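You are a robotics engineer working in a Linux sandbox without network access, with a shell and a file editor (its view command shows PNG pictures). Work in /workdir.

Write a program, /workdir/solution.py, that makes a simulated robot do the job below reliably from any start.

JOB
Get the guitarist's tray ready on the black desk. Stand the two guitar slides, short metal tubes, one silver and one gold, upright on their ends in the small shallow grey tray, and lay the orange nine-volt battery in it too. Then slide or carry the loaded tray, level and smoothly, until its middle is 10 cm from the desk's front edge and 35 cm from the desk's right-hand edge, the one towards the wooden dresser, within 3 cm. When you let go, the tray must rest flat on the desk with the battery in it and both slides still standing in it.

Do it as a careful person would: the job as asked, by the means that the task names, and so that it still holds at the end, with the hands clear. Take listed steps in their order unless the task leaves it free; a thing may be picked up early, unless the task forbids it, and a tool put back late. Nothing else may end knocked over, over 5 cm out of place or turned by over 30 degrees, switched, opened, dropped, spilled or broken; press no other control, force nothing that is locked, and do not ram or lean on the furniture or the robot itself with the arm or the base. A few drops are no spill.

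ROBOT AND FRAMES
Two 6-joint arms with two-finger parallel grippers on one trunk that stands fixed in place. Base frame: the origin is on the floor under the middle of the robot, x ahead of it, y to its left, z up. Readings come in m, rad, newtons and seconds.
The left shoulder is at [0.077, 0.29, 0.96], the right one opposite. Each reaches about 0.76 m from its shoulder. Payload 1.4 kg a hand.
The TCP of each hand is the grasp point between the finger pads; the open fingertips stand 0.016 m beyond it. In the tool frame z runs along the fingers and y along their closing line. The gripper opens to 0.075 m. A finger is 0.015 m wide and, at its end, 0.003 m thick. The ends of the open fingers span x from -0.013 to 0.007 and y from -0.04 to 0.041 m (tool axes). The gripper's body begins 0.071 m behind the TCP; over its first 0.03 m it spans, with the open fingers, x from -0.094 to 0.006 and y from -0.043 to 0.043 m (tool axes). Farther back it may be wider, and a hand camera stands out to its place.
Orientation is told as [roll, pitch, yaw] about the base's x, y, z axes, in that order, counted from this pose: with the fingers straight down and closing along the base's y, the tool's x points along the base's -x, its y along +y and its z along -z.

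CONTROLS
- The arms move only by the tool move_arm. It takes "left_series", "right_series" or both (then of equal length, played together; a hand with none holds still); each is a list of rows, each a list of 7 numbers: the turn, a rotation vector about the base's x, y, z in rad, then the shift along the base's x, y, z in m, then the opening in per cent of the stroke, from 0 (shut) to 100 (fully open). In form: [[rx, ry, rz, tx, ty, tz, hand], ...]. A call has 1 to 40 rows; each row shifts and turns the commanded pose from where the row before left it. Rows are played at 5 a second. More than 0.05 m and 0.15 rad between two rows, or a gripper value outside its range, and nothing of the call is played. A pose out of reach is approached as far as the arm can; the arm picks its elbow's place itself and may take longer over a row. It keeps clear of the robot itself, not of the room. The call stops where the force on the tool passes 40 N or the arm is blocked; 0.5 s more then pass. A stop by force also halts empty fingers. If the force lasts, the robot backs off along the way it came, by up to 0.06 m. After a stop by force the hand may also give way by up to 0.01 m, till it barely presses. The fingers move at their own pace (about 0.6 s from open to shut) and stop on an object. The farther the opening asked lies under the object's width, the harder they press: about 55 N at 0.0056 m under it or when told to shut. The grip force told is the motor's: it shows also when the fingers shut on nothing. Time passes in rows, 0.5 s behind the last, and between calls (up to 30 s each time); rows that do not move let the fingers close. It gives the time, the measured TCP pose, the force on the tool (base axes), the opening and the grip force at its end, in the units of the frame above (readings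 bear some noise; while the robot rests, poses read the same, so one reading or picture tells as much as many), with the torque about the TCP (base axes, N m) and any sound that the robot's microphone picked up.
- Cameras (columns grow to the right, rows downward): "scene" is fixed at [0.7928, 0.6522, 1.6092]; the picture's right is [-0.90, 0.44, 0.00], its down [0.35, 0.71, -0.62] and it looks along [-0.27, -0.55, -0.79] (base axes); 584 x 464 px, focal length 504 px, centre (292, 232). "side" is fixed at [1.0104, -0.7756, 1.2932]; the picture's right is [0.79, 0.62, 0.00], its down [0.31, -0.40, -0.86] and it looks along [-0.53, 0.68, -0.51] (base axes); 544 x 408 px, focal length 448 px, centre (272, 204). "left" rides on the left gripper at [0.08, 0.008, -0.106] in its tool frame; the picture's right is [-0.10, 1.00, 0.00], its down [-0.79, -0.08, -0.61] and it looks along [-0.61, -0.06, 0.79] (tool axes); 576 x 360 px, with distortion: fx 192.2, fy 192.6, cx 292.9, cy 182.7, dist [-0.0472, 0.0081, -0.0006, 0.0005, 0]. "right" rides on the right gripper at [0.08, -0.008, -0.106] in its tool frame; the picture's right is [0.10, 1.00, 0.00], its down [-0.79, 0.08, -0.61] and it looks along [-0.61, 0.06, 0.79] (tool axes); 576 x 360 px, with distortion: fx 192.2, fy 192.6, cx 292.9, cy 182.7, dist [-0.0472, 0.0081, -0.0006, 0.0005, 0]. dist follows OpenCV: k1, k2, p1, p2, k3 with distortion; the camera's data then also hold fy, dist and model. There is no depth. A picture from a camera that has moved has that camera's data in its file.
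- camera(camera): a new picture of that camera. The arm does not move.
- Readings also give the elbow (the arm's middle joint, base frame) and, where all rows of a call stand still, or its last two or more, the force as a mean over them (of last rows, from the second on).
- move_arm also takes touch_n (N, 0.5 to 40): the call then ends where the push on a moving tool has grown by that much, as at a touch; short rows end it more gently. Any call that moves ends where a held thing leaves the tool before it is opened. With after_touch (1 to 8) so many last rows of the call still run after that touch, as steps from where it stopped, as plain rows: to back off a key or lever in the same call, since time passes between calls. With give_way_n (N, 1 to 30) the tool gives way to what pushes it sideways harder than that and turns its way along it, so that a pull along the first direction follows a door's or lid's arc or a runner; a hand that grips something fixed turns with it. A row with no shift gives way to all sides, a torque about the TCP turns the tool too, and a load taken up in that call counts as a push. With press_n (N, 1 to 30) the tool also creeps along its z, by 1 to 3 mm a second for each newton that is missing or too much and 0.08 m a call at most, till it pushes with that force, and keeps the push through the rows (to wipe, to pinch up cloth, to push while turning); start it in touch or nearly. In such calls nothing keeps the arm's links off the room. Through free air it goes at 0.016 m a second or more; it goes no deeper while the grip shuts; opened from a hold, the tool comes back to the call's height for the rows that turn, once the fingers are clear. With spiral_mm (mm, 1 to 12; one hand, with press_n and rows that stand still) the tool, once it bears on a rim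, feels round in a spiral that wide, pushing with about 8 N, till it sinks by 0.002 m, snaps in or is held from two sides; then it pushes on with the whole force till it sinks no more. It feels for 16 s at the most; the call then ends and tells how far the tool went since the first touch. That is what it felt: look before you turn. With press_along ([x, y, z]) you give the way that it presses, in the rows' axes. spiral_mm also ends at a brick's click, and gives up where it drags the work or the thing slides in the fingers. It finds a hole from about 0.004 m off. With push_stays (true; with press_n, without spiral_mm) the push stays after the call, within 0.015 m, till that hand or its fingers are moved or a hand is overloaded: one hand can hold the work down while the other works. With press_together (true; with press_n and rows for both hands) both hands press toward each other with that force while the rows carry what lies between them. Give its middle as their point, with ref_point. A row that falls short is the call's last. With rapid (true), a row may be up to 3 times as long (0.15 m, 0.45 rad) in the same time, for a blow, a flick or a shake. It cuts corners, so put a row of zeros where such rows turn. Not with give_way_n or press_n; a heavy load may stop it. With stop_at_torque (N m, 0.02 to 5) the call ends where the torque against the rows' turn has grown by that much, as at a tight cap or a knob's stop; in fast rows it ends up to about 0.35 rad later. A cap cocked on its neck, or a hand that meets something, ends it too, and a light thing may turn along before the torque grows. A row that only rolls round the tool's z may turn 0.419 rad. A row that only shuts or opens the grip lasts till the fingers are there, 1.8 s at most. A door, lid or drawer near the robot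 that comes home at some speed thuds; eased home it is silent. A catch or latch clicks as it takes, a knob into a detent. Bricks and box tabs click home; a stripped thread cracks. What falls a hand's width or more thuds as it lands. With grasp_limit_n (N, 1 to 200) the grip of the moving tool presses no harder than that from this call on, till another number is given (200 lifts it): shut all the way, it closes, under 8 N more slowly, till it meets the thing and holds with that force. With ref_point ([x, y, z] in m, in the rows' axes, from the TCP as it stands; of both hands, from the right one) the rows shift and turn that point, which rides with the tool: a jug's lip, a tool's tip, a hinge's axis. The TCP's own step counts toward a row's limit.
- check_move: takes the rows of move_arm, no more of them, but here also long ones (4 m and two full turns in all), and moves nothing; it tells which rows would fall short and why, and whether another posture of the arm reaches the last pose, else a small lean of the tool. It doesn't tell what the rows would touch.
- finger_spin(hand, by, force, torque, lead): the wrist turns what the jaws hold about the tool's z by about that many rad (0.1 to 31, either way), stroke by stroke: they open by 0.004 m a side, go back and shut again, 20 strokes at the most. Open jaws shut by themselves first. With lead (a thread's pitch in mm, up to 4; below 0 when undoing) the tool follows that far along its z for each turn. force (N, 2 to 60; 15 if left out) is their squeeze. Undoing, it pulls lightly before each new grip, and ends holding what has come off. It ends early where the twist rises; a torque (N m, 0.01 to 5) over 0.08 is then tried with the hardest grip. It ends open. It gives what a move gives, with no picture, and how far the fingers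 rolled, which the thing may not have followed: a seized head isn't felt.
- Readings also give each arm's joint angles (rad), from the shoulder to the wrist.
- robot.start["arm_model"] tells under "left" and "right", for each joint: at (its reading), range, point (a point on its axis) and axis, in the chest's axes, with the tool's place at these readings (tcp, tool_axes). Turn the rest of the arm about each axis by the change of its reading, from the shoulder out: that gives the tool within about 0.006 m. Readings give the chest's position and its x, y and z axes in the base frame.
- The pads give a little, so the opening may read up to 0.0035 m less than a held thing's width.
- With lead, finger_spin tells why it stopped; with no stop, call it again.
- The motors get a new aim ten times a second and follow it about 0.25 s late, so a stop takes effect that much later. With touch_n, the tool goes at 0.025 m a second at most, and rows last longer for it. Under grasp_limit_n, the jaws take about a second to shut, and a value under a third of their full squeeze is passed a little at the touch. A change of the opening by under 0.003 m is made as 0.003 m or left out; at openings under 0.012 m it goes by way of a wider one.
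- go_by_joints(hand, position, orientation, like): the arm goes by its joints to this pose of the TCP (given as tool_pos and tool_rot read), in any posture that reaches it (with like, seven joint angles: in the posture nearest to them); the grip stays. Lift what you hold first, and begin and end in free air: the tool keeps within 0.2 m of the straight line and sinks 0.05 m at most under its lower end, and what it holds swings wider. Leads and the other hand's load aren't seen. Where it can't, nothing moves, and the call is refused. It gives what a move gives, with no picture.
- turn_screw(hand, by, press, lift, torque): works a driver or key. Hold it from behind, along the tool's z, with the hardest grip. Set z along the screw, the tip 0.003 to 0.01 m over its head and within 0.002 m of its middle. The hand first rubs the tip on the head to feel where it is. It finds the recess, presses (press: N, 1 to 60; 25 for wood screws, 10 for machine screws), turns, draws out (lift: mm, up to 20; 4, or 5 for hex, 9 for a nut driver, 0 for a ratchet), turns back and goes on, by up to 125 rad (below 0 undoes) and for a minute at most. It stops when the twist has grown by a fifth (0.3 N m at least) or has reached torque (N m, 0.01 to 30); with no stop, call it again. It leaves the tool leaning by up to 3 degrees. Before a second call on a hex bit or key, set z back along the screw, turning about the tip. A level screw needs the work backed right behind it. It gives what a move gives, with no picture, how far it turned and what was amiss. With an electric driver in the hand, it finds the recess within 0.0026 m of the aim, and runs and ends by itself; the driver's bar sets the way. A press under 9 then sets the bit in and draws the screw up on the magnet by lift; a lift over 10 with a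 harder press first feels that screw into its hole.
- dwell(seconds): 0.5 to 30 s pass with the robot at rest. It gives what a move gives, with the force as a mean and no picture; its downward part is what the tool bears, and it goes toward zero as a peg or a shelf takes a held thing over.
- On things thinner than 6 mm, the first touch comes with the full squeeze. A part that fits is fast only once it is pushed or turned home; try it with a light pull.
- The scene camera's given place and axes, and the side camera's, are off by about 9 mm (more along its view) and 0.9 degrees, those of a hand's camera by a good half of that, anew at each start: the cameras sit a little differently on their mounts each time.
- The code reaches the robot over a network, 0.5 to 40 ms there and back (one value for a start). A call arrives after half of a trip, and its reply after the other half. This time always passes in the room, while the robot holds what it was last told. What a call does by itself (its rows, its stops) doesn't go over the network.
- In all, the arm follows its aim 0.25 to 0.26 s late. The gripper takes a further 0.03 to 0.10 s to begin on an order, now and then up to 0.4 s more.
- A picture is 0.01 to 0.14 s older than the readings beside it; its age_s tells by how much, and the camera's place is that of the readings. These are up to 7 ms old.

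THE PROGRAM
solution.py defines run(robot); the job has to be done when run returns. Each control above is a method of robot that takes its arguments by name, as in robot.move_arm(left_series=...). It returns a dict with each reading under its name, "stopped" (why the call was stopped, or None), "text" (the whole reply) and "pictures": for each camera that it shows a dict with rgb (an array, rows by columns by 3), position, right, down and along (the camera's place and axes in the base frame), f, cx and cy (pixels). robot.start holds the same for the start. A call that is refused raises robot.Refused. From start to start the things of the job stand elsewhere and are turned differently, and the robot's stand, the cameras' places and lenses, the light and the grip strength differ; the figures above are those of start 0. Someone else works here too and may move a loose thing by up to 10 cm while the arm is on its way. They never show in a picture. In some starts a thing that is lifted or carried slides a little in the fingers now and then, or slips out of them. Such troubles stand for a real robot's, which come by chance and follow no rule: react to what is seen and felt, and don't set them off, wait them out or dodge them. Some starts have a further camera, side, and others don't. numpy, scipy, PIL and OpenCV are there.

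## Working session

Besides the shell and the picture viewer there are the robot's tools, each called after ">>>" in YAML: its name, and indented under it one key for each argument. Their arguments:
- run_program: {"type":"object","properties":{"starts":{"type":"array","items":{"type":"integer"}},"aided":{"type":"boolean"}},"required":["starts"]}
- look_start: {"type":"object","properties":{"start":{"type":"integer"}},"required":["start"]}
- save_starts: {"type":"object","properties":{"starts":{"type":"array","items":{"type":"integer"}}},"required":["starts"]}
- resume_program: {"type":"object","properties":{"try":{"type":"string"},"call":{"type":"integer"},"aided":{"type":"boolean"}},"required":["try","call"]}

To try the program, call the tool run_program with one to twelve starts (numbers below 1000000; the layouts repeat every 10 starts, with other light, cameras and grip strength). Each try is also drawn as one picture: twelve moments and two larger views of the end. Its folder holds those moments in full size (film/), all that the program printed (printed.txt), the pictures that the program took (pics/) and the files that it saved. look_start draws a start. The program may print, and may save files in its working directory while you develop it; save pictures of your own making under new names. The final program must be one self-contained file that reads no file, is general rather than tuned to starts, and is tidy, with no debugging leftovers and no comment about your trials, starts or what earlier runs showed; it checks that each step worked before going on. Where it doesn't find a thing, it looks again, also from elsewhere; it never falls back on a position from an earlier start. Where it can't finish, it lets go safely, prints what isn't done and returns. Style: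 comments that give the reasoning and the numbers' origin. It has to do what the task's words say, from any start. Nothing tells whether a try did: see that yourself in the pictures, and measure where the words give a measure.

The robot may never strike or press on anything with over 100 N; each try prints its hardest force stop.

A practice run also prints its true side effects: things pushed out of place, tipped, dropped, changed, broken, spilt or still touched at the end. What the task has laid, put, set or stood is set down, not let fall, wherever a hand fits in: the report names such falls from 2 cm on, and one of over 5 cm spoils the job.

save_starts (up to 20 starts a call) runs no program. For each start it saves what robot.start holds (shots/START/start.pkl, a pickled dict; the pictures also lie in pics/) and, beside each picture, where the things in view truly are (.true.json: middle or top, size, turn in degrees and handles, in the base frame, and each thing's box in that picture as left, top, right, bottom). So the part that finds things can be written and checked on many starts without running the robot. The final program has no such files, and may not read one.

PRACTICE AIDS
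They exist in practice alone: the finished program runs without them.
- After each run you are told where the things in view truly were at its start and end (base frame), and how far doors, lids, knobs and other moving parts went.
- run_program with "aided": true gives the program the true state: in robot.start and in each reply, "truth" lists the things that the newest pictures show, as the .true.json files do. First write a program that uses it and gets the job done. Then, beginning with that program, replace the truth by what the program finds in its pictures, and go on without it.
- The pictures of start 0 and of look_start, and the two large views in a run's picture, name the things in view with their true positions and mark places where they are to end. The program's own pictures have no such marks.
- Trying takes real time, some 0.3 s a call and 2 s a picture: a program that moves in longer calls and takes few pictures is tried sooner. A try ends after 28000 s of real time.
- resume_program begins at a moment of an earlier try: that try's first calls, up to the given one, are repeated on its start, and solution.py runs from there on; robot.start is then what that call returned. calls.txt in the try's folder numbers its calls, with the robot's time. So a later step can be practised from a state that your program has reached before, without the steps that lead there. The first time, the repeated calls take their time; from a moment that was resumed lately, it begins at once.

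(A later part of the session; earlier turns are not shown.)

```bash
cd /workdir && cat parts/a_base.py parts/b_view.py parts/c_calib.py
```

```text
from functools import cached_property

import cv2
import numpy as np
from scipy.ndimage import maximum_filter
from scipy.optimize import least_squares
from scipy.spatial.transform import Rotation

UP = np.array([0.0, 0.0, 1.0])
STROKE = 0.075                     # the gripper's full opening


class Trouble(Exception):
    """A step did not work; the message says what."""


# ---------------------------------------------------------------- poses (4 x 4)

def pose(position=(0, 0, 0), rotation=np.eye(3)):
    """One pose, or a stack of them where the arguments are stacks."""
    position, rotation = np.asarray(position, float), np.asarray(rotation)
    out = np.zeros(np.broadcast_shapes(position.shape[:-1], rotation.shape[:-2]) + (4, 4))
    out[..., :3, :3], out[..., :3, 3], out[..., 3, 3] = rotation, position, 1
    return out


def frame(position, axes):
    """A pose from its x, y and z axes, which may be rounded."""
    return pose(position, Rotation.from_matrix(np.transpose(axes)).as_matrix())


def turn(rotvec):
    return Rotation.from_rotvec(rotvec).as_matrix()


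def turn_z(angle):
    return turn(np.multiply.outer(angle, UP))


def rotvec_between(start, end):
    return Rotation.from_matrix(end[:3, :3] @ start[:3, :3].T).as_rotvec()


def apply(poses, points):
    return points @ np.swapaxes(poses[..., :3, :3], -1, -2) + poses[..., None, :3, 3]


def shifted(frame, by):
    return pose(frame[..., :3, 3] + by, frame[..., :3, :3])


def unit(v):
    return v / (np.linalg.norm(v, axis=-1, keepdims=True) + 1e-12)


def heading(frame):
    return np.arctan2(frame[1, 0], frame[0, 0])


def wrap(angle, period=2 * np.pi):
    return (angle + period / 2) % period - period / 2


FINGERS_DOWN = np.diag([-1.0, 1.0, -1.0])


def leaning(yaw, lean):
    """Tool axes with a level closing line and the fingers leaning out towards yaw."""
    return turn_z(yaw) @ turn(np.multiply.outer(lean, [0, -1, 0])) @ FINGERS_DOWN


def climb(score, start, spread, tries=250, rounds=10):
    """Maximise a vectorised score by the cross-entropy method: (best argument, its score)."""
    rng = np.random.default_rng(0)
    best, cover = np.array(start, float), np.diag(np.square(spread))
    for _ in range(rounds):
        batch = rng.multivariate_normal(best, cover, tries)
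        batch[0] = best
        values = score(batch)
        order = np.argsort(-values)[:tries // 10]
        best, cover = batch[order[0]], 0.7 * np.cov(batch[order].T) + 0.15 * cover
    return best, values[order[0]]


# ---------------------------------------------------------------- pictures

def edge_field(channels):
    """Edge direction (as a doubled angle) times edge strength over its surroundings.

    Dividing by the local strength plus the picture's grain makes a dark tube on the dark
    desk count like a bright one, whatever the camera's gain.
    """
    smooth = cv2.GaussianBlur(channels, (0, 0), 0.7)
    gx, gy = cv2.Sobel(smooth, -1, 1, 0), cv2.Sobel(smooth, -1, 0, 1)
    size = np.sqrt((gx * gx + gy * gy).sum(2))
    scale = size * (cv2.GaussianBlur(size, (0, 0), 2.5) + np.median(size)) + 1e-6
    return np.dstack([(gx * gx - gy * gy).sum(2) / scale, (2 * gx * gy).sum(2) / scale])


def sample(image, pixels):
    flat = pixels.reshape(-1, pixels.shape[-2], 2).astype(np.float32)
    parts = [cv2.remap(image, flat[i:i + 30000], None, cv2.INTER_LINEAR)
             for i in range(0, len(flat), 30000)]      # remap takes under 32767 rows
    return np.concatenate(parts).reshape(pixels.shape[:-1] + image.shape[2:])


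class View:
    """A hand camera's picture with the arm's readings at that moment."""

    def __init__(self, arm, picture):
        self.arm, self.joints, self.width = arm, arm.joints, arm.width
        self.matrix = np.array([[picture["f"], 0, picture["cx"]],
                                [0, picture.get("fy", picture["f"]), picture["cy"]], [0, 0, 1]])
        self.dist = np.array(picture.get("dist", np.zeros(5)), float)
        # The square root evens out the grain between dark and bright parts.
        self.colour = np.sqrt(picture["rgb"].astype(np.float32) + 4)
        self.edges = edge_field(self.colour)
        self.soft_edges = cv2.GaussianBlur(self.edges, (0, 0), 1.5)

    @cached_property
    def free(self):
        """1 where the picture shows the room, 0 where the gripper hides it."""
        mask = np.ones(self.edges.shape[:2], np.float32)
        for part in gripper_blocks(self.width):
            pixels = self.project(part, self.arm.mount)
            cv2.fillConvexPoly(mask, cv2.convexHull(pixels.round().astype(np.int32)), 0)
        mask[[0, -1]] = mask[:, [0, -1]] = 0
        return cv2.erode(mask, np.ones((5, 5)))

    @cached_property
    def tool(self):
        return self.arm.true_pose(self.joints)

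    @cached_property
    def camera(self):
        return self.tool @ self.arm.mount

    def project(self, points, camera=None):
        camera = self.camera if camera is None else camera
        local = ((points - camera[:3, 3]) @ camera[:3, :3]).astype(np.float32)
        depth = np.maximum(local[..., 2], 1e-3)
        x, y = local[..., 0] / depth, local[..., 1] / depth
        r = np.minimum(x * x + y * y, 5)        # the lens model folds back far outside the picture
        k1, k2, p1, p2, k3 = self.dist.tolist()
        gain = 1 + r * (k1 + r * (k2 + r * k3))
        (fx, _, cx), (_, fy, cy), _ = self.matrix.tolist()
        return np.stack([fx * (x * gain + 2 * p1 * x * y + p2 * (r + 2 * x * x)) + cx,
                         fy * (y * gain + p1 * (r + 2 * y * y) + 2 * p2 * x * y) + cy], -1)

    def rays(self, pixels):
        """Unit rays through these pixels, in the camera's axes."""
        flat = cv2.undistortPointsIter(np.array(pixels, float).reshape(-1, 1, 2), self.matrix,
                                       self.dist, None, None, (cv2.TERM_CRITERIA_COUNT, 20, 0))
        return unit(np.c_[flat[:, 0], np.ones(len(flat))])

    def edge_support(self, poses, outline, edges, camera=None):
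        """For each pose and outline point: how well an edge runs along it."""
        points, tangents = outline
        pixels = self.project(apply(poses, points), camera)
        along = unit(self.project(apply(poses, points + 0.001 * tangents), camera) - pixels)
        field = sample(edges, pixels)
        u, v = along[..., 0], along[..., 1]
        return (v * v - u * u) * field[..., 0] - 2 * u * v * field[..., 1]


# ---------------------------------------------------------------- outlines

def outline_of(curves):
    """Polylines as (points, unit tangents), one for each segment."""
    return (np.concatenate([(c[1:] + c[:-1]) / 2 for c in curves]),
            np.concatenate([unit(c[1:] - c[:-1]) for c in curves]))


def arc(radius, z, middle, half_angle, count):
    angles = middle + np.linspace(-half_angle, half_angle, count + 1)
    return np.c_[radius * np.cos(angles), radius * np.sin(angles), np.full(count + 1, z)]


def finger_outline(width):
    """The three long edges of each finger in the tool frame, traced from the hand camera."""
    inner = [(0.007, 0, 0.0085), (0.007, 0.003, -0.0455)]
    back = [(-0.0088, 0, 0.0105), (-0.043, 0.0025, -0.0265)]
    outer_tip = [(0.007, 0.0039, 0.0095), (0.007, 0.0057, -0.0055)]
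    outer = [(0.007, 0.0057, -0.0055), (0.007, 0.0207, -0.0455)]
    return outline_of([(np.linspace(*ends, count) + [0, width / 2, 0]) * [1, side, 1]
                       for side in (-1, 1)
                       for ends, count in ((inner, 16), (back, 14), (outer_tip, 6), (outer, 16))])


def gripper_blocks(width):
    """Corner points of convex blocks that cover the fingers and the body (tool frame)."""
    finger = np.array([(0.009, 0, 0.018), (-0.010, 0, 0.018), (0.009, 0.005, 0.018),
                       (0.009, 0.030, -0.060), (0.009, 0, -0.075), (-0.090, 0, -0.060),
                       (-0.090, 0.010, -0.075)]) + [0, width / 2, 0]
    body = np.array([(x, y, z) for x in (-0.09, 0.009) for y in (-0.052, 0.052)
                     for z in (-0.052, -0.11)])
    return finger, finger * [1, -1, 1], body


# ---------------------------------------------------------------- calibration

def fit_mount(arm, views):
    """Find where the camera sits relative to the fingers.

    The fingers keep their place in the picture while the room moves, so in the mean of the
    views' edge fields only they remain.
    """
    edges = np.mean([view.edges for view in views], 0)
    outline = finger_outline(views[0].width)

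    def score(shifts, field):
        return views[0].edge_support(pose(-shifts), outline, field, arm.mount).mean(-1)

    blurred = cv2.GaussianBlur(edges, (0, 0), 2)
    shift, _ = climb(lambda s: score(s, blurred), np.zeros(3), [0.007] * 3, 3000, 5)
    shift, support = climb(lambda s: score(s, edges), shift, [0.002] * 3, 600)
    arm.mount = shifted(arm.mount, shift)
    return support


def matched_rays(views):
    """Rays to the same spots of the room from pairs of views: (view, view, rays, rays)."""
    sift, found = cv2.SIFT_create(1000, contrastThreshold=0.015), []
    for view in views:
        grey = cv2.normalize(view.colour.mean(2), None, 0, 255, cv2.NORM_MINMAX, cv2.CV_8U)
        spots, looks = sift.detectAndCompute(grey, cv2.erode(view.free, np.ones((9, 9))).astype(np.uint8))
        found.append((view.rays([s.pt for s in spots]), np.sqrt(looks / looks.sum(1, keepdims=True))))
    pairs = []
    for i, (rays_i, looks_i) in enumerate(found):
        for j, (rays_j, looks_j) in enumerate(found[:i]):
            index = np.array([(a.queryIdx, a.trainIdx)
                              for a, b in cv2.BFMatcher().knnMatch(looks_i, looks_j, 2)
                              if a.distance < 0.8 * b.distance])
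            if len(index) >= 15:
                pairs.append((i, j, rays_i[index[:, 0]], rays_j[index[:, 1]]))
    return pairs


def fit_joints(arm, views):
    """Find the joints' offsets and the camera's small turn on its mount.

    Two rays to one spot must lie in a plane with the line between the two cameras. The
    offsets are those for which the matched rays of all pairs of views do.
    """
    pairs, mount = matched_rays(views), arm.mount
    # Expected sizes (rad): the wrist's three joints carry most of the stated 2 to 6 degrees.
    expected = np.array([0.01, 0.01, 0.01, 0.06, 0.06, 0.06, 0.008, 0.008, 0.008])
    first = np.concatenate([np.full(len(a), i) for i, _, a, _ in pairs])
    second = np.concatenate([np.full(len(a), j) for _, j, a, _ in pairs])
    rays = [np.concatenate([pair[k] for pair in pairs]) for k in (2, 3)]

    def misses(x):
        """How far each match is from its plane, in pixels."""
        arm.offsets, arm.mount = x[:6], pose(rotation=turn(x[6:])) @ mount
        cameras = np.array([arm.true_pose(view.joints) @ arm.mount for view in views])
        a, b = (np.einsum("nij,nj->ni", cameras[k, :3, :3], r) for k, r in zip((first, second), rays))
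        base = unit(cameras[first, :3, 3] - cameras[second, :3, 3])
        across = np.cross(base, a), np.cross(base, b)
        scale = np.sqrt(sum((c * c).sum(1) for c in across))
        return views[0].matrix[0, 0] * (across[0] * b).sum(1) / scale

    x = np.zeros(9)
    for tolerance in (8, 4, 2, 1, 0.6, 0.6):       # px; false matches lose their weight step by step
        weight = 1 / (1 + (misses(x) / tolerance) ** 2) / tolerance
        # The matches of a view share its errors, so they count far less than their number.
        x = least_squares(lambda x: np.r_[0.3 * weight * misses(x), x / expected], x,
                          x_scale=expected, max_nfev=4).x
    return int((np.abs(misses(x)) < 1).sum()), len(first)
```

```bash
cd /workdir && cat parts/d_arm.py parts/e_things.py
```

```text
# ---------------------------------------------------------------- the arms

# How far each joint gives under the hand's weight, in rad for each metre of its lever.
GIVE = np.array([0, 0.017, -0.02, 0.15, 0.22, 0])
# Friction keeps each joint this far (rad) behind its aim on its way down and on its way up.
LAG = np.array([[-0.002, -0.010, -0.012, -0.004, -0.005, -0.004],
                [0.002, 0.010, 0.004, 0.007, 0.005, 0.004]])
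ROW_TIME = 0.2


class Arm:
    """One arm. `read` is the TCP's pose as the motors tell it, `tool` where it truly is."""

    def __init__(self, robot, side):
        self.robot, self.side, self.sign = robot, side, 1 if side == "left" else -1
        model, chest = robot.start["arm_model"][side], np.array(robot.start["chest position"])
        real = [i for i, axis in enumerate(model["axis"]) if np.any(axis)]
        self.home, self.limits, self.points, self.axes = (
            np.array(model[key], float)[real] for key in ("at", "range", "point", "axis"))
        self.points, self.axes = self.points + chest, unit(self.axes)
        self.home_tool = frame(model["tcp"] + chest, model["tool_axes"])
        self.offsets = np.zeros(6)
        self.take(robot.start)
        self.aim, self.opening = self.read, self.width
        self.load, self.hold, self.held_width = None, None, 0      # hold: the tool's pose in the load's frame
        picture = robot.start["pictures"][side]
        self.mount = np.linalg.inv(self.read) @ frame(
            picture["position"], [picture[key] for key in ("right", "down", "along")])

    def take(self, reply):
        """Keep the readings of a reply."""
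        axes = Rotation.from_euler("xyz", reply[self.side + "_tool_rot"]).as_matrix() @ FINGERS_DOWN
        self.read = pose(reply[self.side + "_tool_pos"], axes)
        self.joints = self.solve([self.read])[0][0]      # steadier than the angles that are told
        self.width = reply[self.side + "_width"]

    def links(self, joints):
        """How each link has moved from its place in the arm's model."""
        out = [np.eye(4)]
        for rotation, point in zip(turn(self.axes * (joints - self.home)[:, None]), self.points):
            out.append(out[-1] @ pose(point - rotation @ point, rotation))
        return np.array(out[1:])

    def tool_at(self, joints):
        return self.links(joints)[-1] @ self.home_tool

    def sag(self, joints):
        links = self.links(joints)
        weight = apply(links[-1] @ self.home_tool, np.array([[-0.04, 0, -0.12]]))    # the gripper's middle
        levers = np.cross(weight - apply(links, self.points[:, None])[:, 0], -UP)
        return GIVE * np.einsum("ni,nij,nj->n", levers, links[:, :3, :3], self.axes)

    @property
    def drift(self):
        """The shift that the joints' offsets would give a hand pointing down, straight ahead.

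        The readings put the fingertips right to some millimetres there, so it is taken off.
        """
        ahead = self.home * [0, 1, 1, 1, 1, 0]
        return (self.tool_at(ahead + self.offsets) - self.tool_at(ahead))[:3, 3]

    def true_pose(self, joints):
        return shifted(self.tool_at(joints + self.offsets + self.sag(joints)), -self.drift)

    @property
    def tool(self):
        return self.true_pose(self.joints)

    def solve(self, tools):
        """Joint angles for a stack of poses, and how far (m) the arm is from being stretched.

        The first joint swings the arm's plane, the next three bend in it (points in the
        plane are complex numbers here) and the axes of the last two meet in the wrist.
        """
        def in_plane(points):
            return np.linalg.norm((points - self.points[0])[..., :2], axis=-1) + 1j * points[..., 2]

        wrist = self.points[5] + self.axes[5] * (self.axes[5] @ (self.points[4] - self.points[5]))
        upper, fore, hand = np.abs(np.diff(in_plane(np.array([*self.points[1:4], wrist]))))
        tools = np.concatenate([[self.home_tool], tools])
        wrists = apply(tools @ np.linalg.inv(self.home_tool), wrist[None])[:, 0]
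        swing = np.arctan2(*(wrists - self.points[0]).T[1::-1])
        m = turn_z(-swing) @ tools[:, :3, :3] @ FINGERS_DOWN
        pitch = np.arctan2(m[:, 0, 2], m[:, 2, 2])
        span = in_plane(wrists) + 1j * hand * np.exp(-1j * pitch) - in_plane(self.points[1])
        bend = np.arccos(np.clip((abs(span) ** 2 - upper ** 2 - fore ** 2) / (2 * upper * fore), -1, 0.98))
        lift = -np.angle(span * (upper + fore * np.exp(1j * bend)))
        angles = np.stack([swing * np.sign(self.axes[0, 2]), lift, bend, pitch - lift - bend,
                           -np.arcsin(m[:, 1, 2].clip(-1, 1)) * np.sign(self.axes[4, 0]),
                           np.arctan2(m[:, 1, 0], m[:, 1, 1]) * np.sign(self.axes[5, 2])], 1)
        return self.home + angles[1:] - angles[0], upper + fore - abs(span[1:])

    def reach(self, tools):
        """How much reach (m) is left at these true poses; a joint's limit counts 0.2 m a rad."""
        joints, slack = self.solve(shifted(tools, self.drift))
        joints = joints - self.offsets
        return np.minimum(slack, 0.2 * np.minimum(joints - self.limits[:, 0], self.limits[:, 1] - joints).min(1))

    def play(self, aims, **options):
        """Command these poses, one a row. Gives the reason if the call was stopped."""
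        rows = [[*rotvec_between(a, b), *(b - a)[:3, 3], 100 * self.opening / STROKE]
                for a, b in zip([self.aim, *aims], aims)]
        reply = self.robot.move_arm(**{self.side + "_series": np.array(rows).tolist()}, **options)
        self.take(reply)
        self.aim = self.read if reply["stopped"] else aims[-1]
        return reply["stopped"]

    def glide(self, goal, speed):
        """Move the true TCP along a straight line, easing in and out, and allow for the lag."""
        path = line(self.tool, goal, speed)
        joints = self.solve(shifted(path, self.drift))[0]
        joints -= [self.sag(q - self.offsets) for q in joints]
        joints += self.joints - joints[0]
        lag, aims = self.solve([self.aim])[0][0] - self.joints, []
        for before, after in zip(joints, joints[1:]):
            step = after - before
            missing = np.where(step > 0, LAG[1], LAG[0]) - lag
            # A joint that turns round needs its lag at once; a larger one fades slowly.
            lag = lag + missing * np.minimum(abs(step) / np.where(missing * step > 0, 0.005, 0.06), 1)
            aims.append(self.tool_at(np.clip(after + lag, *self.limits.T)))
        for first in range(0, len(aims), 40):
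            stopped = self.play(aims[first:first + 40])
            if stopped:
                raise Trouble(f"the {self.side} arm was stopped: {stopped}")

    def go(self, goal, speed=0.12, within=np.inf, tries=4):
        """Glide to a true pose and correct till it is that near. Gives what is left to go."""
        for _ in range(tries):
            self.glide(goal, speed)
            left = (goal - self.tool)[:3, 3]
            if np.linalg.norm(left) < within:
                break
        return left

    def set_opening(self, opening, **options):
        self.opening = float(np.clip(opening, 0, STROKE))
        self.play([self.aim], **options)

    def look(self):
        return View(self, self.robot.camera(camera=self.side)["pictures"][self.side])


def line(start, goal, speed):
    """The poses of a straight move, one a row, from start to goal."""
    shift, rotvec = (goal - start)[:3, 3], rotvec_between(start, goal)
    # A turn of one rad takes as long as 0.35 m; at 0.12 m/s the rows stay within their limits.
    length = max(np.linalg.norm(shift), 0.35 * np.linalg.norm(rotvec))
    share = (1 - np.cos(np.linspace(0, np.pi, int(length / speed / ROW_TIME) + 3)))[:, None] / 2
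    return pose(start[:3, 3] + share * shift, turn(share * rotvec) @ start[:3, :3])


# ---------------------------------------------------------------- the things

def solid_distance(beyond):
    """Signed distance to a solid, from how far a point lies beyond each pair of its faces."""
    deepest = np.maximum.reduce(beyond)
    return np.sqrt(sum(np.maximum(b, 0) ** 2 for b in beyond)) + np.minimum(deepest, 0)


def by_fingertips(height, yaw, lean):
    """A tool pose with the fingers' ends on the z axis and their lowest corner at this height."""
    return pose((height + 0.008 * np.cos(lean) + 0.007 * np.sin(lean)) * UP, leaning(yaw, lean)) @ pose(-0.008 * UP)


class Thing:
    """A loose thing. Its frame has the origin in its middle, z up and x along its length."""

    pose, lost = None, True

    @property
    def place(self):
        return self.pose[:3, 3]

    def distance(self, points, at=None):
        at = self.pose if at is None else at
        local = (points - at[..., None, :3, 3]) @ at[..., :3, :3]
        return solid_distance(self.beyond(*np.abs(np.moveaxis(local, -1, 0))))

    def beyond(self, x, y, z):
        return [x - self.half[0], y - self.half[1], z - self.half[2]]

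    def level(self, z=None):
        """Its pose without the tilt that a fit may have left, and at this height if given."""
        return pose([*self.place[:2], self.place[2] if z is None else z], turn_z(heading(self.pose)))

    @property
    def foot(self):
        """Points round its bottom edge."""
        points = self.outline(-UP)[0]
        return points[points[:, 2] < points[:, 2].min() + 0.001]


class Slide(Thing):
    name, half, bore = "slide", np.array([0.0125, 0.0125, 0.025]), 0.009
    yaws = [0]
    twins = np.radians(np.arange(-180, 180, 6))       # turned by these it looks the same

    def holds(self, lean):
        """Ways to hold it: (the tool's pose in its frame, its width between the fingers).

        Held above its middle it hangs straight, and the fingertips stay over the tray's rim.
        """
        return [(pose(0.010 * UP, leaning(0.0, lean)) @ pose(-0.004 * UP), 2 * self.half[0])]

    def beyond(self, x, y, z):
        return [np.hypot(x, y) - self.half[0], z - self.half[2]]

    def outline(self, eye):
        """The edges that an eye at this place (in the thing's frame) sees."""
        radius, ends = self.half[0], (-self.half[2], self.half[2])
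        facing = np.arctan2(eye[1], eye[0])
        seen = np.arccos(radius / max(np.hypot(*eye[:2]), 1.01 * radius))
        near = [arc(radius, z, facing, seen, 8) for z in ends]
        curves = [np.linspace(near[0][i], near[1][i], 11) for i in (0, -1)]
        for z, near_half in zip(ends, near):
            if eye[2] / z > 1.3:       # this end's face shows, with the bore in it
                curves += [arc(radius, z, facing, np.pi, 16), arc(self.bore, z, facing, np.pi, 14)]
            else:
                curves.append(near_half)
        return outline_of(curves)


class Battery(Thing):
    name, half = "battery", np.array([0.0222, 0.0128, 0.0083])
    yaws, twins = np.radians(np.arange(0, 180, 10)), np.array([0, np.pi])

    def holds(self, lean):
        """Across its width or its length, with the fingertips 4 mm above its underside."""
        return [(by_fingertips(0.004 - self.half[2], yaw, lean), width)
                for yaw, width in ((0.0, 0.026), (np.pi / 2, 0.048))]

    def outline(self, eye):
        """The edges of the case that border on a face turned to the eye."""
        half, curves = self.half, []
        for axis in range(3):
            a, b = (axis + 1) % 3, (axis + 2) % 3
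            for sign_a, sign_b in ((-1, -1), (-1, 1), (1, -1), (1, 1)):
                if sign_a * eye[a] > half[a] or sign_b * eye[b] > half[b]:
                    ends = np.tile(half, (2, 1))
                    ends[:, a] *= sign_a
                    ends[:, b] *= sign_b
                    ends[:, axis] = np.array([-1, 1]) * (half[axis] - 0.002)    # rounded corners
                    curves.append(np.linspace(*ends, int(half[axis] / 0.002)))
        return outline_of(curves)


class Tray(Thing):
    name, half, wall, floor = "tray", np.array([0.0625, 0.0375, 0.007]), 0.0026, 0.004
    yaws = np.radians(np.arange(0, 180, 5))

    def level(self, z=None):
        """Turned so that its x runs to the robot's left."""
        level = super().level(z)
        return level if level[1, 0] > 0 else level @ pose(rotation=turn_z(np.pi))

    def covers(self, points):
        return (abs(apply(np.linalg.inv(self.pose), points))[..., :2] < self.half[:2]).all(-1)

    def beyond(self, x, y, z):
        """Of the walls alone."""
        from_wall = np.maximum(x - self.half[0], y - self.half[1]) + self.wall / 2
        return [np.abs(from_wall) - self.wall / 2, z - self.half[2]]

    def outline(self, eye):
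        """Each wall's two rim edges, and its foot on the side that is turned to the eye."""
        half, curves = self.half, []
        for axis, sign in ((0, -1), (0, 1), (1, -1), (1, 1)):
            outside = sign * eye[axis] > half[axis]
            foot = (0, -half[2]) if outside else (self.wall, self.floor - half[2])
            rim = half[2] - 0.0004       # the rim's edges are rounded
            for inset, z in ((0.0004, rim), (self.wall - 0.0004, rim), foot):
                ends = np.full((2, 3), z)
                ends[:, axis] = sign * (half[axis] - inset)
                ends[:, 1 - axis] = np.array([-1, 1]) * (half[1 - axis] - 0.007)
                curves.append(np.linspace(*ends, 11))
        return outline_of(curves)


# ---------------------------------------------------------------- finding things

CELL = 0.002
GRID = np.stack(np.meshgrid(np.arange(0.30, 0.76, CELL), np.arange(-0.85, 0.50, CELL)), -1)


def edge_map(views, height):
    """The views' edges laid on a level plane: only those at this height fall together."""
    points = np.dstack([GRID, np.full(GRID.shape[:2], height)])
    total, weights = 0, 0.3          # one far view alone does not count in full
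    for view in views:
        pixels = view.project(points)
        # Beyond 0.25 m a pixel covers more than a cell.
        near = np.minimum(0.25 / np.linalg.norm(points - view.camera[:3, 3], axis=2), 1) ** 2
        weight = (cv2.erode(sample(view.free, pixels), np.ones((3, 3))) * near)[..., None]
        total, weights = total + weight * edge_field(sample(view.colour, pixels)), weights + weight
    return (total / weights).astype(np.float32)


def shape_matches(edges, outline, yaws):
    """For each cell of an edge map: how well a flat outline fits there, and at which yaw."""
    reach = int(np.linalg.norm(outline[0][:, :2], axis=1).max() / CELL) + 2
    scores = []
    for rotation in turn_z(np.array(yaws, float)):
        cells = ((outline[0] @ rotation.T)[:, :2] / CELL).round().astype(int) + reach
        u, v, _ = (outline[1] @ rotation.T).T
        kernels = np.zeros((2, 2 * reach + 1, 2 * reach + 1), np.float32)
        for kernel, values in zip(kernels, (v * v - u * u, -2 * u * v)):
            np.add.at(kernel, (cells[:, 1], cells[:, 0]), values / len(cells))
        scores.append(sum(cv2.filter2D(edges[..., k], -1, kernels[k], borderType=cv2.BORDER_CONSTANT)
                          for k in (0, 1)))
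    return np.max(scores, 0), np.array(yaws)[np.argmax(scores, 0)]


def candidates(thing, views, ground, allowed, count):
    """The poses on this ground at which the thing's top fits best, with their scores."""
    points, tangents = thing.outline(UP)
    top = points[:, 2] > thing.half[2] - 0.001
    edges = edge_map(views, ground + 2 * thing.half[2])
    score, yaw = shape_matches(edges, (points[top], tangents[top]), thing.yaws)
    score = score * allowed
    peaks = np.argsort(-(score * (score == maximum_filter(score, 7))).ravel())[:count]
    return [(pose([*GRID.reshape(-1, 2)[i], ground + thing.half[2]], turn_z(yaw.flat[i])), score.flat[i])
            for i in peaks]


def fit(thing, views, guess, others, shift=(0.004, 0.004, 0.002), tilt=0.0):
    """Lay the thing's outline on the views' edges: (pose, support, share of it in sight).

    shift (m) and tilt (rad) tell how far off the guess may be.
    """
    spread = np.r_[shift, tilt, tilt, 0.05 * (len(thing.yaws) > 1)]

    def moved(x):
        return pose(guess[:3, 3] + x[..., :3] * spread[:3], turn(x[..., 3:] * spread[3:]) @ guess[:3, :3])

    def sights(at):
        """For each view: the outline, and which of its points no other thing hides."""
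        for view in views:
            eye = view.camera[:3, 3]
            outline = thing.outline(apply(np.linalg.inv(at), eye[None])[0])
            points = apply(at, outline[0])
            rays = points + unit(eye - points) * np.arange(0.002, 0.09, 0.002)[:, None, None]
            clear = np.ones(len(points), bool)
            for other in others:
                clear &= other.distance(rays).min(0) > 0
            yield view, outline, clear * sample(view.free, view.project(points[None]))[0]

    x = np.zeros(6)
    for field, step, tries, rounds in (("soft_edges", 1, 600, 4), ("edges", 0.4, 300, 8)):
        seen = list(sights(moved(x)))
        total = sum(weight.sum() for _, _, weight in seen) + 1e-6

        def support(batch):
            return sum(view.edge_support(moved(batch), outline, getattr(view, field)) @ weight
                       for view, outline, weight in seen) / total

        x, _ = climb(lambda batch: support(batch) - 0.01 * (batch ** 2).sum(1), x, [step] * 6, tries, rounds)
    return moved(x), support(x[None])[0], max(weight.mean() for _, _, weight in seen)


def desk_corner(views, height, places):
    """The desk's front right corner: a frame with x away from the robot and y to the left.

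    The corner lies nearer than all the things and to their right. The board's underside
    and the apron show as more lines in front of the top edge, so the outline also asks
    for no such lines just behind it, nor beyond the corner (by tangents across them).
    """
    along = np.linspace(0.006, 0.16, 60)[:, None]
    x, y, _ = np.eye(3)
    points = np.concatenate([along * x, along[::2] * y, along[::4] * y + 0.008 * x, -along[:30:2] * y])
    tangents = np.repeat([x, y, x, x], [60, 30, 15, 15], axis=0)
    score, yaw = shape_matches(edge_map(views, height), (points, tangents), np.radians(np.arange(-12, 13)))
    best = np.argmax(score * (GRID < np.min(places, 0)[:2]).all(2))
    return pose([*GRID.reshape(-1, 2)[best], height], turn_z(yaw.flat[best])), score.flat[best]
```

```bash
cd /workdir && cat parts/f_plan.py parts/g_job.py devlog.py
```

```text
# ---------------------------------------------------------------- planning

GAP = 0.005            # between an open finger and what it lets go of
ENOUGH = 0.008         # clearance beyond this is no better: the eye and the arm err by 2 to 3 mm
CARRY = 0.022          # a load travels this high: over the tray's rim, yet with little way to fall
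# The arms reach the desk only with the fingers leaning out. Past 48 degrees the camera gets too low.
LEANS = np.radians(np.arange(8, 49, 5))
TURNS = np.radians(np.arange(-180, 180, 6))

# A ball of 2 cm radius round the hand camera (tool frame).
CAMERA = np.array([0.085, 0, -0.112]) + 0.02 * unit(np.argwhere(np.ones((3, 3, 3))) - 1.0)


def gripper_points(width):
    """Points on the fingers, on the underside of the body and on the camera (tool frame)."""
    z = np.array([0.016, 0.010, 0.004, -0.003, -0.010, -0.018, -0.027, -0.036, -0.046, -0.058, -0.071])
    # A finger is a wedge with a straight, thick edge on the camera's side and a thin, slanting one.
    thick = np.interp(-z, [-0.010, 0.005, 0.046], [0.004, 0.006, 0.021])
    far = -0.013 - 0.93 * (0.016 - z)
    finger = np.concatenate([np.c_[0.007 + (far - 0.007) * share, width / 2 + thick * out, z]
                             for share, out in ((0, 0), (0, 1), (0.3, 0.85), (0.65, 0.6), (1, 0.5))])
    body = [(0.009, y, z) for y in np.linspace(-0.052, 0.052, 8) for z in (-0.055, -0.075, -0.1)]
    return np.concatenate([finger, finger * [1, -1, 1], body, CAMERA])


def above(tool):
    """The pose straight over a grip, with the fingertips clear of a standing slide's top."""
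    return shifted(tool, 0.042 * UP)


def hover(tool):
    """The pose from which the hand travels: higher still, and drawn back to stay in reach."""
    back = unit(tool[..., :3, 0] * [1, 1, 0])
    return shifted(tool, 0.1 * UP + 0.045 * back)


class Planner:
    """Rates poses of the hand by their clearance (m), less a little for awkward postures."""

    def __init__(self, desk, tray, things):
        self.desk, self.tray, self.things = desk, tray, things

    def clearance(self, tools, width, obstacles):
        points = apply(tools, gripper_points(width))
        camera = apply(np.linalg.inv(self.desk), points[:, -len(CAMERA):])
        gaps = [np.maximum(camera[..., 2], -camera[..., 0])] + [o.distance(points) for o in obstacles]
        return np.min([gap.min(1) for gap in gaps], 0)

    def rate(self, arm, tools, width, obstacles, limit=ENOUGH):
        """limit is a clearance that the pose cannot exceed anyway. Out of reach rates -1."""
        reach = np.min([arm.reach(t) for t in (tools, above(tools), hover(tools))], 0)
        limit = np.broadcast_to(limit, len(tools))
        # Within 12 mm of full stretch the elbow swings wildly for small moves.
        good = (reach > 0.012) & (limit > 0)
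        score = np.full(len(tools), -1.0)
        if good.any():
            wrist = arm.solve(tools[good])[0][:, 4] - np.pi / 2
            score[good] = (np.minimum(self.clearance(tools[good], width, obstacles), limit[good])
                           - 0.1 * np.maximum(0.03 - reach[good], 0) - 0.003 * wrist ** 2)
        return score

    def others(self, thing):
        return [other for other in self.things if other is not thing]

    def pick(self, arm, thing, hold, width):
        """The best way to take the thing with this hold: (score, tool pose)."""
        tools = thing.level() @ pose(rotation=turn_z(thing.twins)) @ hold
        score = self.rate(arm, tools, width + 2 * GAP, self.others(thing))
        return score.max(), tools[score.argmax()]

    def put(self, arm, thing, hold, width):
        """The best place in the tray for a thing held so: (score, its pose in the tray's frame).

        The slides go to the right end, the first one to the back, so that later things do
        not pass over them. The left end keeps room for a finger, as the tray is taken there.
        """
        tray = self.tray
        x, y = np.meshgrid(np.arange(-0.042, 0.043, 0.003), np.arange(-0.018, 0.019, 0.003))
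        spots = np.c_[x.ravel(), y.ravel(), np.full(x.size, tray.floor - tray.half[2] + thing.half[2])]
        turns = self.usable_turns(arm, tray.level(), hold)
        goals = pose(spots[:, None], turn_z(turns)).reshape(-1, 4, 4)
        foot = apply(goals, thing.foot)
        inside = tray.half[:2] - tray.wall
        gaps = [inside[0] + foot[..., 0], inside[0] - 0.007 - foot[..., 0], inside[1] - abs(foot[..., 1])]
        gaps += [other.distance(apply(tray.level(), foot + 0.005 * UP))
                 for other in self.others(thing) if other is not tray]
        limit = np.min([gap.min(1) for gap in gaps], 0).clip(None, ENOUGH)
        score = self.rate(arm, tray.level() @ goals @ hold, width + 2 * GAP, self.others(thing),
                          np.where(limit > 0.6 * limit.max(), limit, 0))
        if isinstance(thing, Slide):
            score -= 0.06 * (goals[:, 0, 3] + 0.04) + 0.02 * (goals[:, 1, 3] + 0.015)
        return score.max(), goals[score.argmax()]

    def usable_turns(self, arm, ground, hold):
        """The turns of a held thing at which the fingers point roughly away from the shoulder."""
        away = np.arctan2(*(ground[:2, 3] - arm.points[0, :2])[::-1])
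        pointing = heading(ground @ hold) + np.pi + TURNS
        return TURNS[abs(wrap(pointing - away)) < np.radians(50)]

    def park(self, arm, thing, hold, width, near):
        """A free place on the desk, as close to `near` as may be: (score, the thing's pose there)."""
        x, y = np.meshgrid(np.arange(0.05, 0.131, 0.02), np.arange(-0.4, 0.401, 0.02))
        along = apply(np.linalg.inv(self.desk), thing.place[None])[0, 1]
        spots = np.c_[x.ravel(), y.ravel() + along, np.full(x.size, thing.half[2])]
        goals = self.desk @ pose(spots[:, None], turn_z(TURNS[::2])).reshape(-1, 4, 4)
        foot = apply(goals, thing.foot + 0.005 * UP)
        limit = np.min([other.distance(foot).min(1) for other in self.others(thing)], 0) - 0.025
        limit[self.tray.covers(goals[:, :3, 3])] = 0
        score = self.rate(arm, goals @ hold, width + 2 * GAP, self.others(thing), limit.clip(None, ENOUGH))
        score -= 0.03 * np.linalg.norm(goals[:, :2, 3] - near[:2], axis=1)
        return score.max(), goals[score.argmax()]

    def transfer(self, arms, thing):
        """The arm, hold and width with which to fetch the thing, and the arm to pass it on to.

        A thing keeps upright only if the hand leans alike where it is taken and where it is put.
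        """
        options = [(arm, hold, width, lean) for arm in arms for lean in LEANS for hold, width in thing.holds(lean)]
        # Less lean gives a better view and more room under the hand.
        picks, puts = (np.array([step(arm, thing, hold, width)[0] - 0.004 * lean
                                 for arm, hold, width, lean in options]) for step in (self.pick, self.put))
        direct = np.minimum(picks, puts)
        putter = options[puts.argmax()][0]
        log("transfer", thing.name, "direct %.1f pick %.1f put %.1f" % (1e3 * direct.max(), 1e3 * picks.max(), 1e3 * puts.max()), putter.side)
        if direct.max() > min(0, puts.max() - 0.003):
            return *options[direct.argmax()][:3], None
        if min(picks.max(), puts.max()) < -0.005:
            raise Trouble(f"there is no room or reach to get the {thing.name} into the tray")
        parks = [min(pick, self.park(arm, thing, hold, width, putter.points[0])[0]) if pick > -0.005 else -1
                 for pick, (arm, hold, width, _) in zip(picks, options)]
        return *options[np.argmax(parks)][:3], putter

    def route(self, thing, hold, width, start, end):
        """Poses to pass through with a load: straight if that is clear, else round or over."""
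        middle = line(start, end, 0.01)
        middle = middle[len(middle) // 2]
        aside = np.cross(UP, unit((end - start)[:3, 3]))
        routes = [[end]] + [[shifted(middle, side * aside), end] for side in (0.03, -0.03, 0.06, -0.06)]
        for poses in routes:
            path = np.concatenate([line(a, b, 0.03) for a, b in zip([start, *poses], poses)])
            foot = apply(path @ np.linalg.inv(hold), thing.foot)
            gaps = np.min([self.clearance(path, width, self.others(thing))]
                          + [other.distance(foot).min(1) for other in self.others(thing)], 0)
            if gaps.min() > min(0.006, gaps[0] - 0.001, gaps[-1] - 0.001):
                return poses
        return [shifted(start, 0.04 * UP), shifted(end, 0.04 * UP), end]

    def pinch(self, arms, shift):
        """How to take the tray by a wall and move it by shift: (arm, hold, share of the way)."""
        tray, options = self.tray, []
        middle = tray.half - tray.wall / 2
        spots = ([(side * middle[0], along, np.pi / 2) for side in (-1, 1) for along in np.linspace(-0.016, 0.016, 5)]
                 + [(along, side * middle[1], 0) for side in (-1, 1) for along in np.linspace(-0.04, 0.04, 5)])
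        # The fingertips end 3 mm over the floor, so they have 7 mm of the wall between them.
        holds, leans = map(np.array, zip(*[
            (shifted(by_fingertips(tray.floor + 0.003 - tray.half[2], yaw + flip, lean), [x, y, 0]), lean)
            for x, y, yaw in spots for flip in (0, np.pi) for lean in LEANS]))
        tools, width = tray.level() @ holds, tray.wall + 2 * GAP
        # The wall between the fingers is GAP away by design, which is not to count against a pose.
        limit = (self.clearance(tools, width, [tray]) + ENOUGH - GAP).clip(None, ENOUGH)
        for arm in arms:
            first = self.rate(arm, tools, width, self.others(tray), limit)
            for share in (1, 0.7, 0.4):
                score = np.minimum(first, self.rate(arm, shifted(tools, share * shift), width, [])) - 0.002 * leans
                options.append((score.max() - 0.01 * (1 - share), arm, holds[score.argmax()], share))
        score, *best = max(options, key=lambda option: option[0])
        log("pinch", [(a.side, s, round(1e3 * float(v), 1)) for v, a, _, s in options])
        if score < -0.008:
            raise Trouble("there is no room or reach to take the tray")
        return best


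# ---------------------------------------------------------------- the job

# Where the left hand looks from (x, y, z in m, yaw and lean in degrees); the right one mirrors
# them. They differ in place and in turn, which the calibration needs, and pass well over a desk.
LOOKOUTS = [(0.38, 0.14, 0.95, -15, 12), (0.42, 0.04, 0.94, -30, 30), (0.48, 0.02, 0.89, -20, 38),
            (0.47, 0.10, 0.90, 5, 28), (0.42, 0.16, 0.91, 20, 18), (0.46, 0.24, 0.90, 0, 22),
            (0.44, 0.30, 0.95, -20, 35), (0.43, 0.33, 0.92, 30, 20)]
REST = (0.34, 0.28, 0.97, 0, 12)
GOAL = np.array([0.10, 0.35, 0])       # from the desk's front edge and from its right one
# An outline on its thing has a support of 0.8 to 1.5; elsewhere it seldom gets over 0.55.
THERE, ABSENT = 0.72, 0.55
SLOW = 0.04                            # m/s among the things


def lookout(arm, x, y, z, yaw, lean):
    return pose([x, arm.sign * y, z], leaning(arm.sign * np.radians(yaw), np.radians(lean)))


class Job:
    def __init__(self, robot):
        self.arms = [Arm(robot, "left"), Arm(robot, "right")]
        self.tray, self.slides, self.battery = Tray(), [Slide(), Slide()], Battery()
        self.things = [self.tray, *self.slides, self.battery]
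        self.desk = self.plan = self.busy = None

    # ------------------------------------------------------------ seeing

    def survey(self):
        """Calibrate both hands, then find the desk and the things."""
        views = []
        self.arms[1].go(lookout(self.arms[1], *REST))
        for arm in self.arms:
            own = self.look_round(arm, LOOKOUTS)
            a = fit_mount(arm, own)
            b = fit_joints(arm, own)
            log("calib", arm.side, "%.2f" % a, b, np.degrees(arm.offsets).round(1))
            views += own
        # The tray's rim is sharpest in the edge map that lies at its true height.
        guess, _ = max((candidates(self.tray, views, ground, 1, 1)[0] for ground in np.arange(0.7, 0.81, 0.01)),
                       key=lambda found: found[1])
        height = fit(self.tray, views, guess, [], (0.005, 0.005, 0.005))[0][2, 3] - self.tray.half[2]
        self.desk, sharpness = desk_corner(views[len(LOOKOUTS):], height, [guess[:3, 3] - 0.03])
        log("desk", self.desk[:3, 3].round(3), np.degrees(heading(self.desk)).round(1), "%.2f" % sharpness)
        self.plan = Planner(self.desk, self.tray, self.things)
        for thing in self.things:
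            self.find(thing, views)

    def look_round(self, arm, places):
        self.use(arm)
        views = []
        for place in places:
            arm.go(lookout(arm, *place))
            views.append(arm.look())
        return views

    def known(self, but):
        return [thing for thing in self.things if thing is not but and not thing.lost]

    def ground(self, thing):
        """The height of the thing's middle if it rests where it was last seen."""
        return self.desk[2, 3] + thing.half[2] + self.tray.floor * self.in_tray(thing)

    def in_tray(self, thing):
        return thing is not self.tray and bool(self.tray.covers(thing.place[None])[0])

    def find(self, thing, views):
        """Search the desk's free front part in these views for a thing whose place is not known."""
        points = np.dstack([GRID, np.full(GRID.shape[:2], self.desk[2, 3] + 0.01)])
        x, y, _ = np.moveaxis(apply(np.linalg.inv(self.desk), points), -1, 0)
        allowed = (x > 0) & (x < 0.2) & (y > 0)
        for other in self.known(thing):
            if self.tray not in (thing, other):
                allowed &= other.distance(points) > 0.005
        thing.lost, best = True, THERE
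        for guess, _ in candidates(thing, views, self.desk[2, 3], allowed, 5):
            clear = [view for view in views
                     if sample(view.free, view.project(apply(guess, thing.foot)[None])).mean() > 0.8]
            nearest = sorted(clear or views, key=lambda view: np.linalg.norm((view.camera - guess)[:3, 3]))
            for view in nearest[:2]:
                at, support, share = fit(thing, [view], guess, self.known(thing))
                if support > best and share > 0.55:
                    thing.pose, thing.lost, best = at, False, support
        log("find", thing, "%.2f" % best, len(views))
        return not thing.lost

    def find_lost(self):
        """Look again from the lookouts for what is not where it was."""
        for arm in self.arms * 2:
            lost = [thing for thing in self.things if thing.lost]
            if lost:
                views = self.look_round(arm, LOOKOUTS[1::2])
                for thing in lost:
                    self.find(thing, views)
        for thing in self.things:
            if thing.lost:
                raise Trouble(f"the {thing.name} is not to be seen")

    def look(self, arm):
        """Take a picture and bring up to date the places of all things that it shows well."""
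        view = arm.look()
        if arm.load:
            self.see_load(arm, view)
        for thing in self.things:
            if thing is arm.load:
                continue
            if not thing.lost:
                if np.linalg.norm(thing.place - view.camera[:3, 3]) > 0.3:
                    continue
                at, support, share = fit(thing, [view], thing.level(self.ground(thing)), self.known(thing))
                if support > THERE and share > 0.35:
                    thing.pose = at
                log("see", thing, "%.2f %.2f" % (support, share))
                if support > ABSENT or share < 0.5:
                    continue
            self.find(thing, [view])

    def see_load(self, arm, view):
        """Measure how the thing sits in the fingers, for it may have slid."""
        thing = arm.load
        guess = view.tool @ np.linalg.inv(arm.hold)
        at, support, share = fit(thing, [view], guess, self.known(thing), (0.002, 0.002, 0.002))
        log("held", "%.2f %.2f" % (support, share), (1e3 * (at - guess)[:3, 3]).round(1))
        thing.pose = at if support > ABSENT else guess
        arm.hold = np.linalg.inv(thing.pose) @ view.tool
        log("see", thing)

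    # ------------------------------------------------------------ handling

    def use(self, arm):
        """Only one hand is over the desk at a time."""
        if self.busy not in (None, arm):
            self.busy.go(lookout(self.busy, *REST))
        self.busy = arm

    def close_in(self, arm, thing, aim):
        """Look and correct till the hand is at aim(), a pose that follows the thing as it is seen."""
        for looks in range(6):
            goal = aim()
            arm.go(goal, SLOW, 0.0015)
            self.look(arm)
            if thing.lost:
                raise Trouble(f"the {thing.name} is no longer where it was")
            off = np.linalg.norm((aim() - arm.tool)[:3, 3])
            log("close_in", "%.1f" % (1e3 * off), "arm", (1e3 * (goal - arm.tool)[:3, 3]).round(1))
            if off > 0.015:
                raise Trouble(f"the {thing.name} has moved")
            if off < 0.002 + 0.0005 * looks:
                return
        raise Trouble(f"the hand does not settle at the {thing.name}")

    def grip(self, arm, thing, hold, width, force):
        """Come down on the thing by stages, looking at each, and shut the fingers on it."""
        def aim():
            return thing.level() @ hold

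        self.use(arm)
        room = self.plan.clearance(aim()[None], width + 4 * GAP, self.plan.others(thing))[0]
        arm.opening = min(width + GAP * (4 if room > ENOUGH and thing is not self.tray else 2), STROKE)
        arm.go(hover(aim()))
        self.close_in(arm, thing, lambda: above(aim()))
        self.close_in(arm, thing, aim)
        arm.set_opening(0, grasp_limit_n=force)
        log("grip", thing, "width %.1f" % (1e3 * arm.width))
        if not -0.0045 < arm.width - width < 0.003:
            raise Trouble(f"the fingers did not get the {thing.name}")
        arm.load, arm.hold, arm.held_width = thing, hold, width

    def let_go(self, arm):
        """Open a little, so as not to push the neighbours, and leave straight upwards."""
        if arm.opening == 0:
            arm.set_opening(max(arm.width + 0.001, arm.held_width) + 2 * GAP)
        arm.load, low = None, arm.tool
        if low[2, 3] < self.desk[2, 3] + 0.1:
            arm.go(above(low), SLOW)
            arm.go(hover(low))

    def check_load(self, arm):
        if arm.width < arm.held_width - 0.006:
            raise Trouble(f"the {arm.load.name} has slipped from the fingers")

    def transfer(self, thing):
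        """Bring a thing into the tray, or to where the other hand can do that."""
        arm, hold, width, next_arm = self.plan.transfer(self.arms, thing)
        tool = self.plan.pick(arm, thing, hold, width)[1]
        if isinstance(thing, Slide):
            thing.pose = tool @ np.linalg.inv(hold)
        self.grip(arm, thing, np.linalg.inv(thing.level()) @ tool, width, 30)
        arm.go(shifted(arm.tool, CARRY * UP), SLOW, 0.004)
        self.check_load(arm)
        self.look(arm)
        if next_arm or not self.put_in_tray(arm, thing):
            goal = self.plan.park(arm, thing, arm.hold, width, next_arm.points[0] if next_arm else thing.place)[1]
            self.carry(arm, goal)
            self.lower(arm, goal)
        self.let_go(arm)
        self.look(arm)

    def carry(self, arm, goal):
        """Take the load to just over this pose of it."""
        end = shifted(goal @ arm.hold, CARRY * UP)
        for step in self.plan.route(arm.load, arm.hold, arm.held_width, arm.tool, end):
            arm.go(step, SLOW, 0.004)
            self.check_load(arm)

    def put_in_tray(self, arm, thing):
        """Set the load down in the tray; False if this hand cannot, as it holds it."""
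        for _ in range(4):
            if self.tray.lost:
                return False
            score, spot = self.plan.put(arm, thing, arm.hold, arm.held_width)
            log("put", "%.1f" % (1e3 * score), (1e3 * spot[:2, 3]).round())
            if score < -0.004:
                return False
            self.carry(arm, self.tray.level() @ spot)
            try:
                self.close_in(arm, self.tray, lambda: shifted(self.tray.level() @ spot @ arm.hold, 0.018 * UP))
            except Trouble as trouble:
                print(trouble)
                self.check_load(arm)
                continue
            if self.lower(arm, self.tray.level() @ spot):
                return True
        return False

    def lower(self, arm, goal):
        """Set the load down at this pose of it; False, and lifted again, if it is held up."""
        tool = goal @ arm.hold
        left = arm.go(shifted(tool, 0.003 * UP), 0.02, 0.002, 3)
        log("lower", (1e3 * left).round(1))
        if left[2] < -0.005:
            arm.go(shifted(arm.tool, 0.012 * UP), SLOW)
            return False
        # The soft arm presses with about 0.5 N for each millimetre that it is sent too far.
        left = arm.go(shifted(tool, -0.002 * UP), 0.01, 0.001, 2)
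        arm.load.pose = arm.tool @ np.linalg.inv(arm.hold)
        log("lowered", (1e3 * left).round(1), arm.load)
        return True

    def to_go(self):
        return (apply(self.desk, GOAL[None])[0] - self.tray.place) * [1, 1, 0]

    def move_tray(self):
        """Take the tray by a wall and slide it over the desk, in one slow, even move."""
        arm, hold, share = self.plan.pinch(self.arms, self.to_go())
        self.grip(arm, self.tray, hold, self.tray.wall, 15)
        contents = [np.linalg.inv(self.tray.pose) @ thing.pose for thing in self.things]
        hold = np.linalg.inv(self.tray.pose) @ arm.tool
        try:
            arm.go(shifted(arm.tool, share * self.to_go()), 0.03, 0.004, 2)
        finally:
            for thing, inside in zip(self.things, contents):
                thing.pose = arm.tool @ np.linalg.inv(hold) @ inside
        log("dragged", self.tray, "width %.1f" % (1e3 * arm.width))
        self.let_go(arm)
        self.look(arm)

    # ------------------------------------------------------------ the whole

    def undone(self):
        """What is still to be put into the tray, in order: the nearer slide first, so that its way is free."""
        slides = sorted(self.slides, key=lambda slide: np.linalg.norm(slide.place - self.tray.place))
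        return [thing for thing in (*slides, self.battery) if not self.in_tray(thing)]

    def work(self):
        self.survey()
        for _ in range(14):
            self.find_lost()
            try:
                if self.undone():
                    self.transfer(self.undone()[0])
                elif np.linalg.norm(self.to_go()) > 0.01:
                    self.move_tray()
                else:
                    return
            except Trouble as trouble:
                print(trouble)
                self.let_go(self.busy)
                self.look(self.busy)
        raise Trouble("too many attempts")


def run(robot):
    job = Job(robot)
    log(job)
    try:
        job.work()
        print("Done.")
    except Trouble as trouble:
        print("Not finished:", trouble)
    job.use(None)


# ---- development wrapper (not part of the final program) ----
import pickle as _pickle, time as _time
_S = {'truth': [], 'clock': 0, 'n': 0, 'out': [], 'looks': []}
_K = {'slide': 'guitar slide', 'tray': 'cell tray', 'battery': 'nine volt battery'}
def _show(a):
    if isinstance(a, Thing):
        if a.pose is None: return a.name + ':none'
        s = '%s%s(%.0f %.0f %.0f|%.0f)' % (a.name, '?' * a.lost, *(1e3 * a.place), np.degrees(heading(a.pose)))
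        T = [t for t in _S['truth'] or [] if t['name'] == _K[a.name]]
        if T:
            t = min(T, key=lambda t: np.linalg.norm(t['centre'] - a.place))
            s += ' err(%.0f %.0f %.0f) tilt %s' % (*(1e3 * (a.place - t['centre'])), t.get('tilt'))
        return s
    return str(a)
def log(*a):
    if len(a) == 1 and isinstance(a[0], Job): _S['job'] = a[0]; return
    _S['out'].append(' '.join(['[%d %.0fs]' % (_S['n'], _S['clock']), *map(_show, a)]))
def print(*a):
    import builtins; builtins.print(*a); log('PRINT', *a)
_look = Job.look
def _look2(self, arm):
    try: return _look(self, arm)
    finally: _S['looks'].append((_S['n'], arm.side, [(t.name, t.pose, t.lost) for t in self.things]))
Job.look = _look2
class _Spy:
    def __init__(s, robot):
        s._r = robot; s.start = robot.start; s.Refused = robot.Refused; s.log = []
    def __getattr__(s, name):
        def call(**k):
            r = getattr(s._r, name)(**k); s.log.append((name, k, r)); _S['n'] += 1
            _S['clock'] = r.get('clock', _S['clock'])
            if r.get('truth'): _S['truth'] = r['truth']
            return r
        return call
_run = run
def run(robot):
    spy = _Spy(robot); t = _time.process_time()
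    try:
        _run(spy)
    finally:
        print('cpu', round(_time.process_time() - t, 1))
        _pickle.dump((dict(robot.start), spy.log), open('log.pkl', 'wb'))
        _pickle.dump({a.side: (a.mount, a.offsets) for a in _S['job'].arms}, open('cal.pkl', 'wb'))
        _pickle.dump(_S['looks'], open('looks.pkl', 'wb')); open('dev.txt', 'w').write('\n'.join(_S['out']) + '\n')
```

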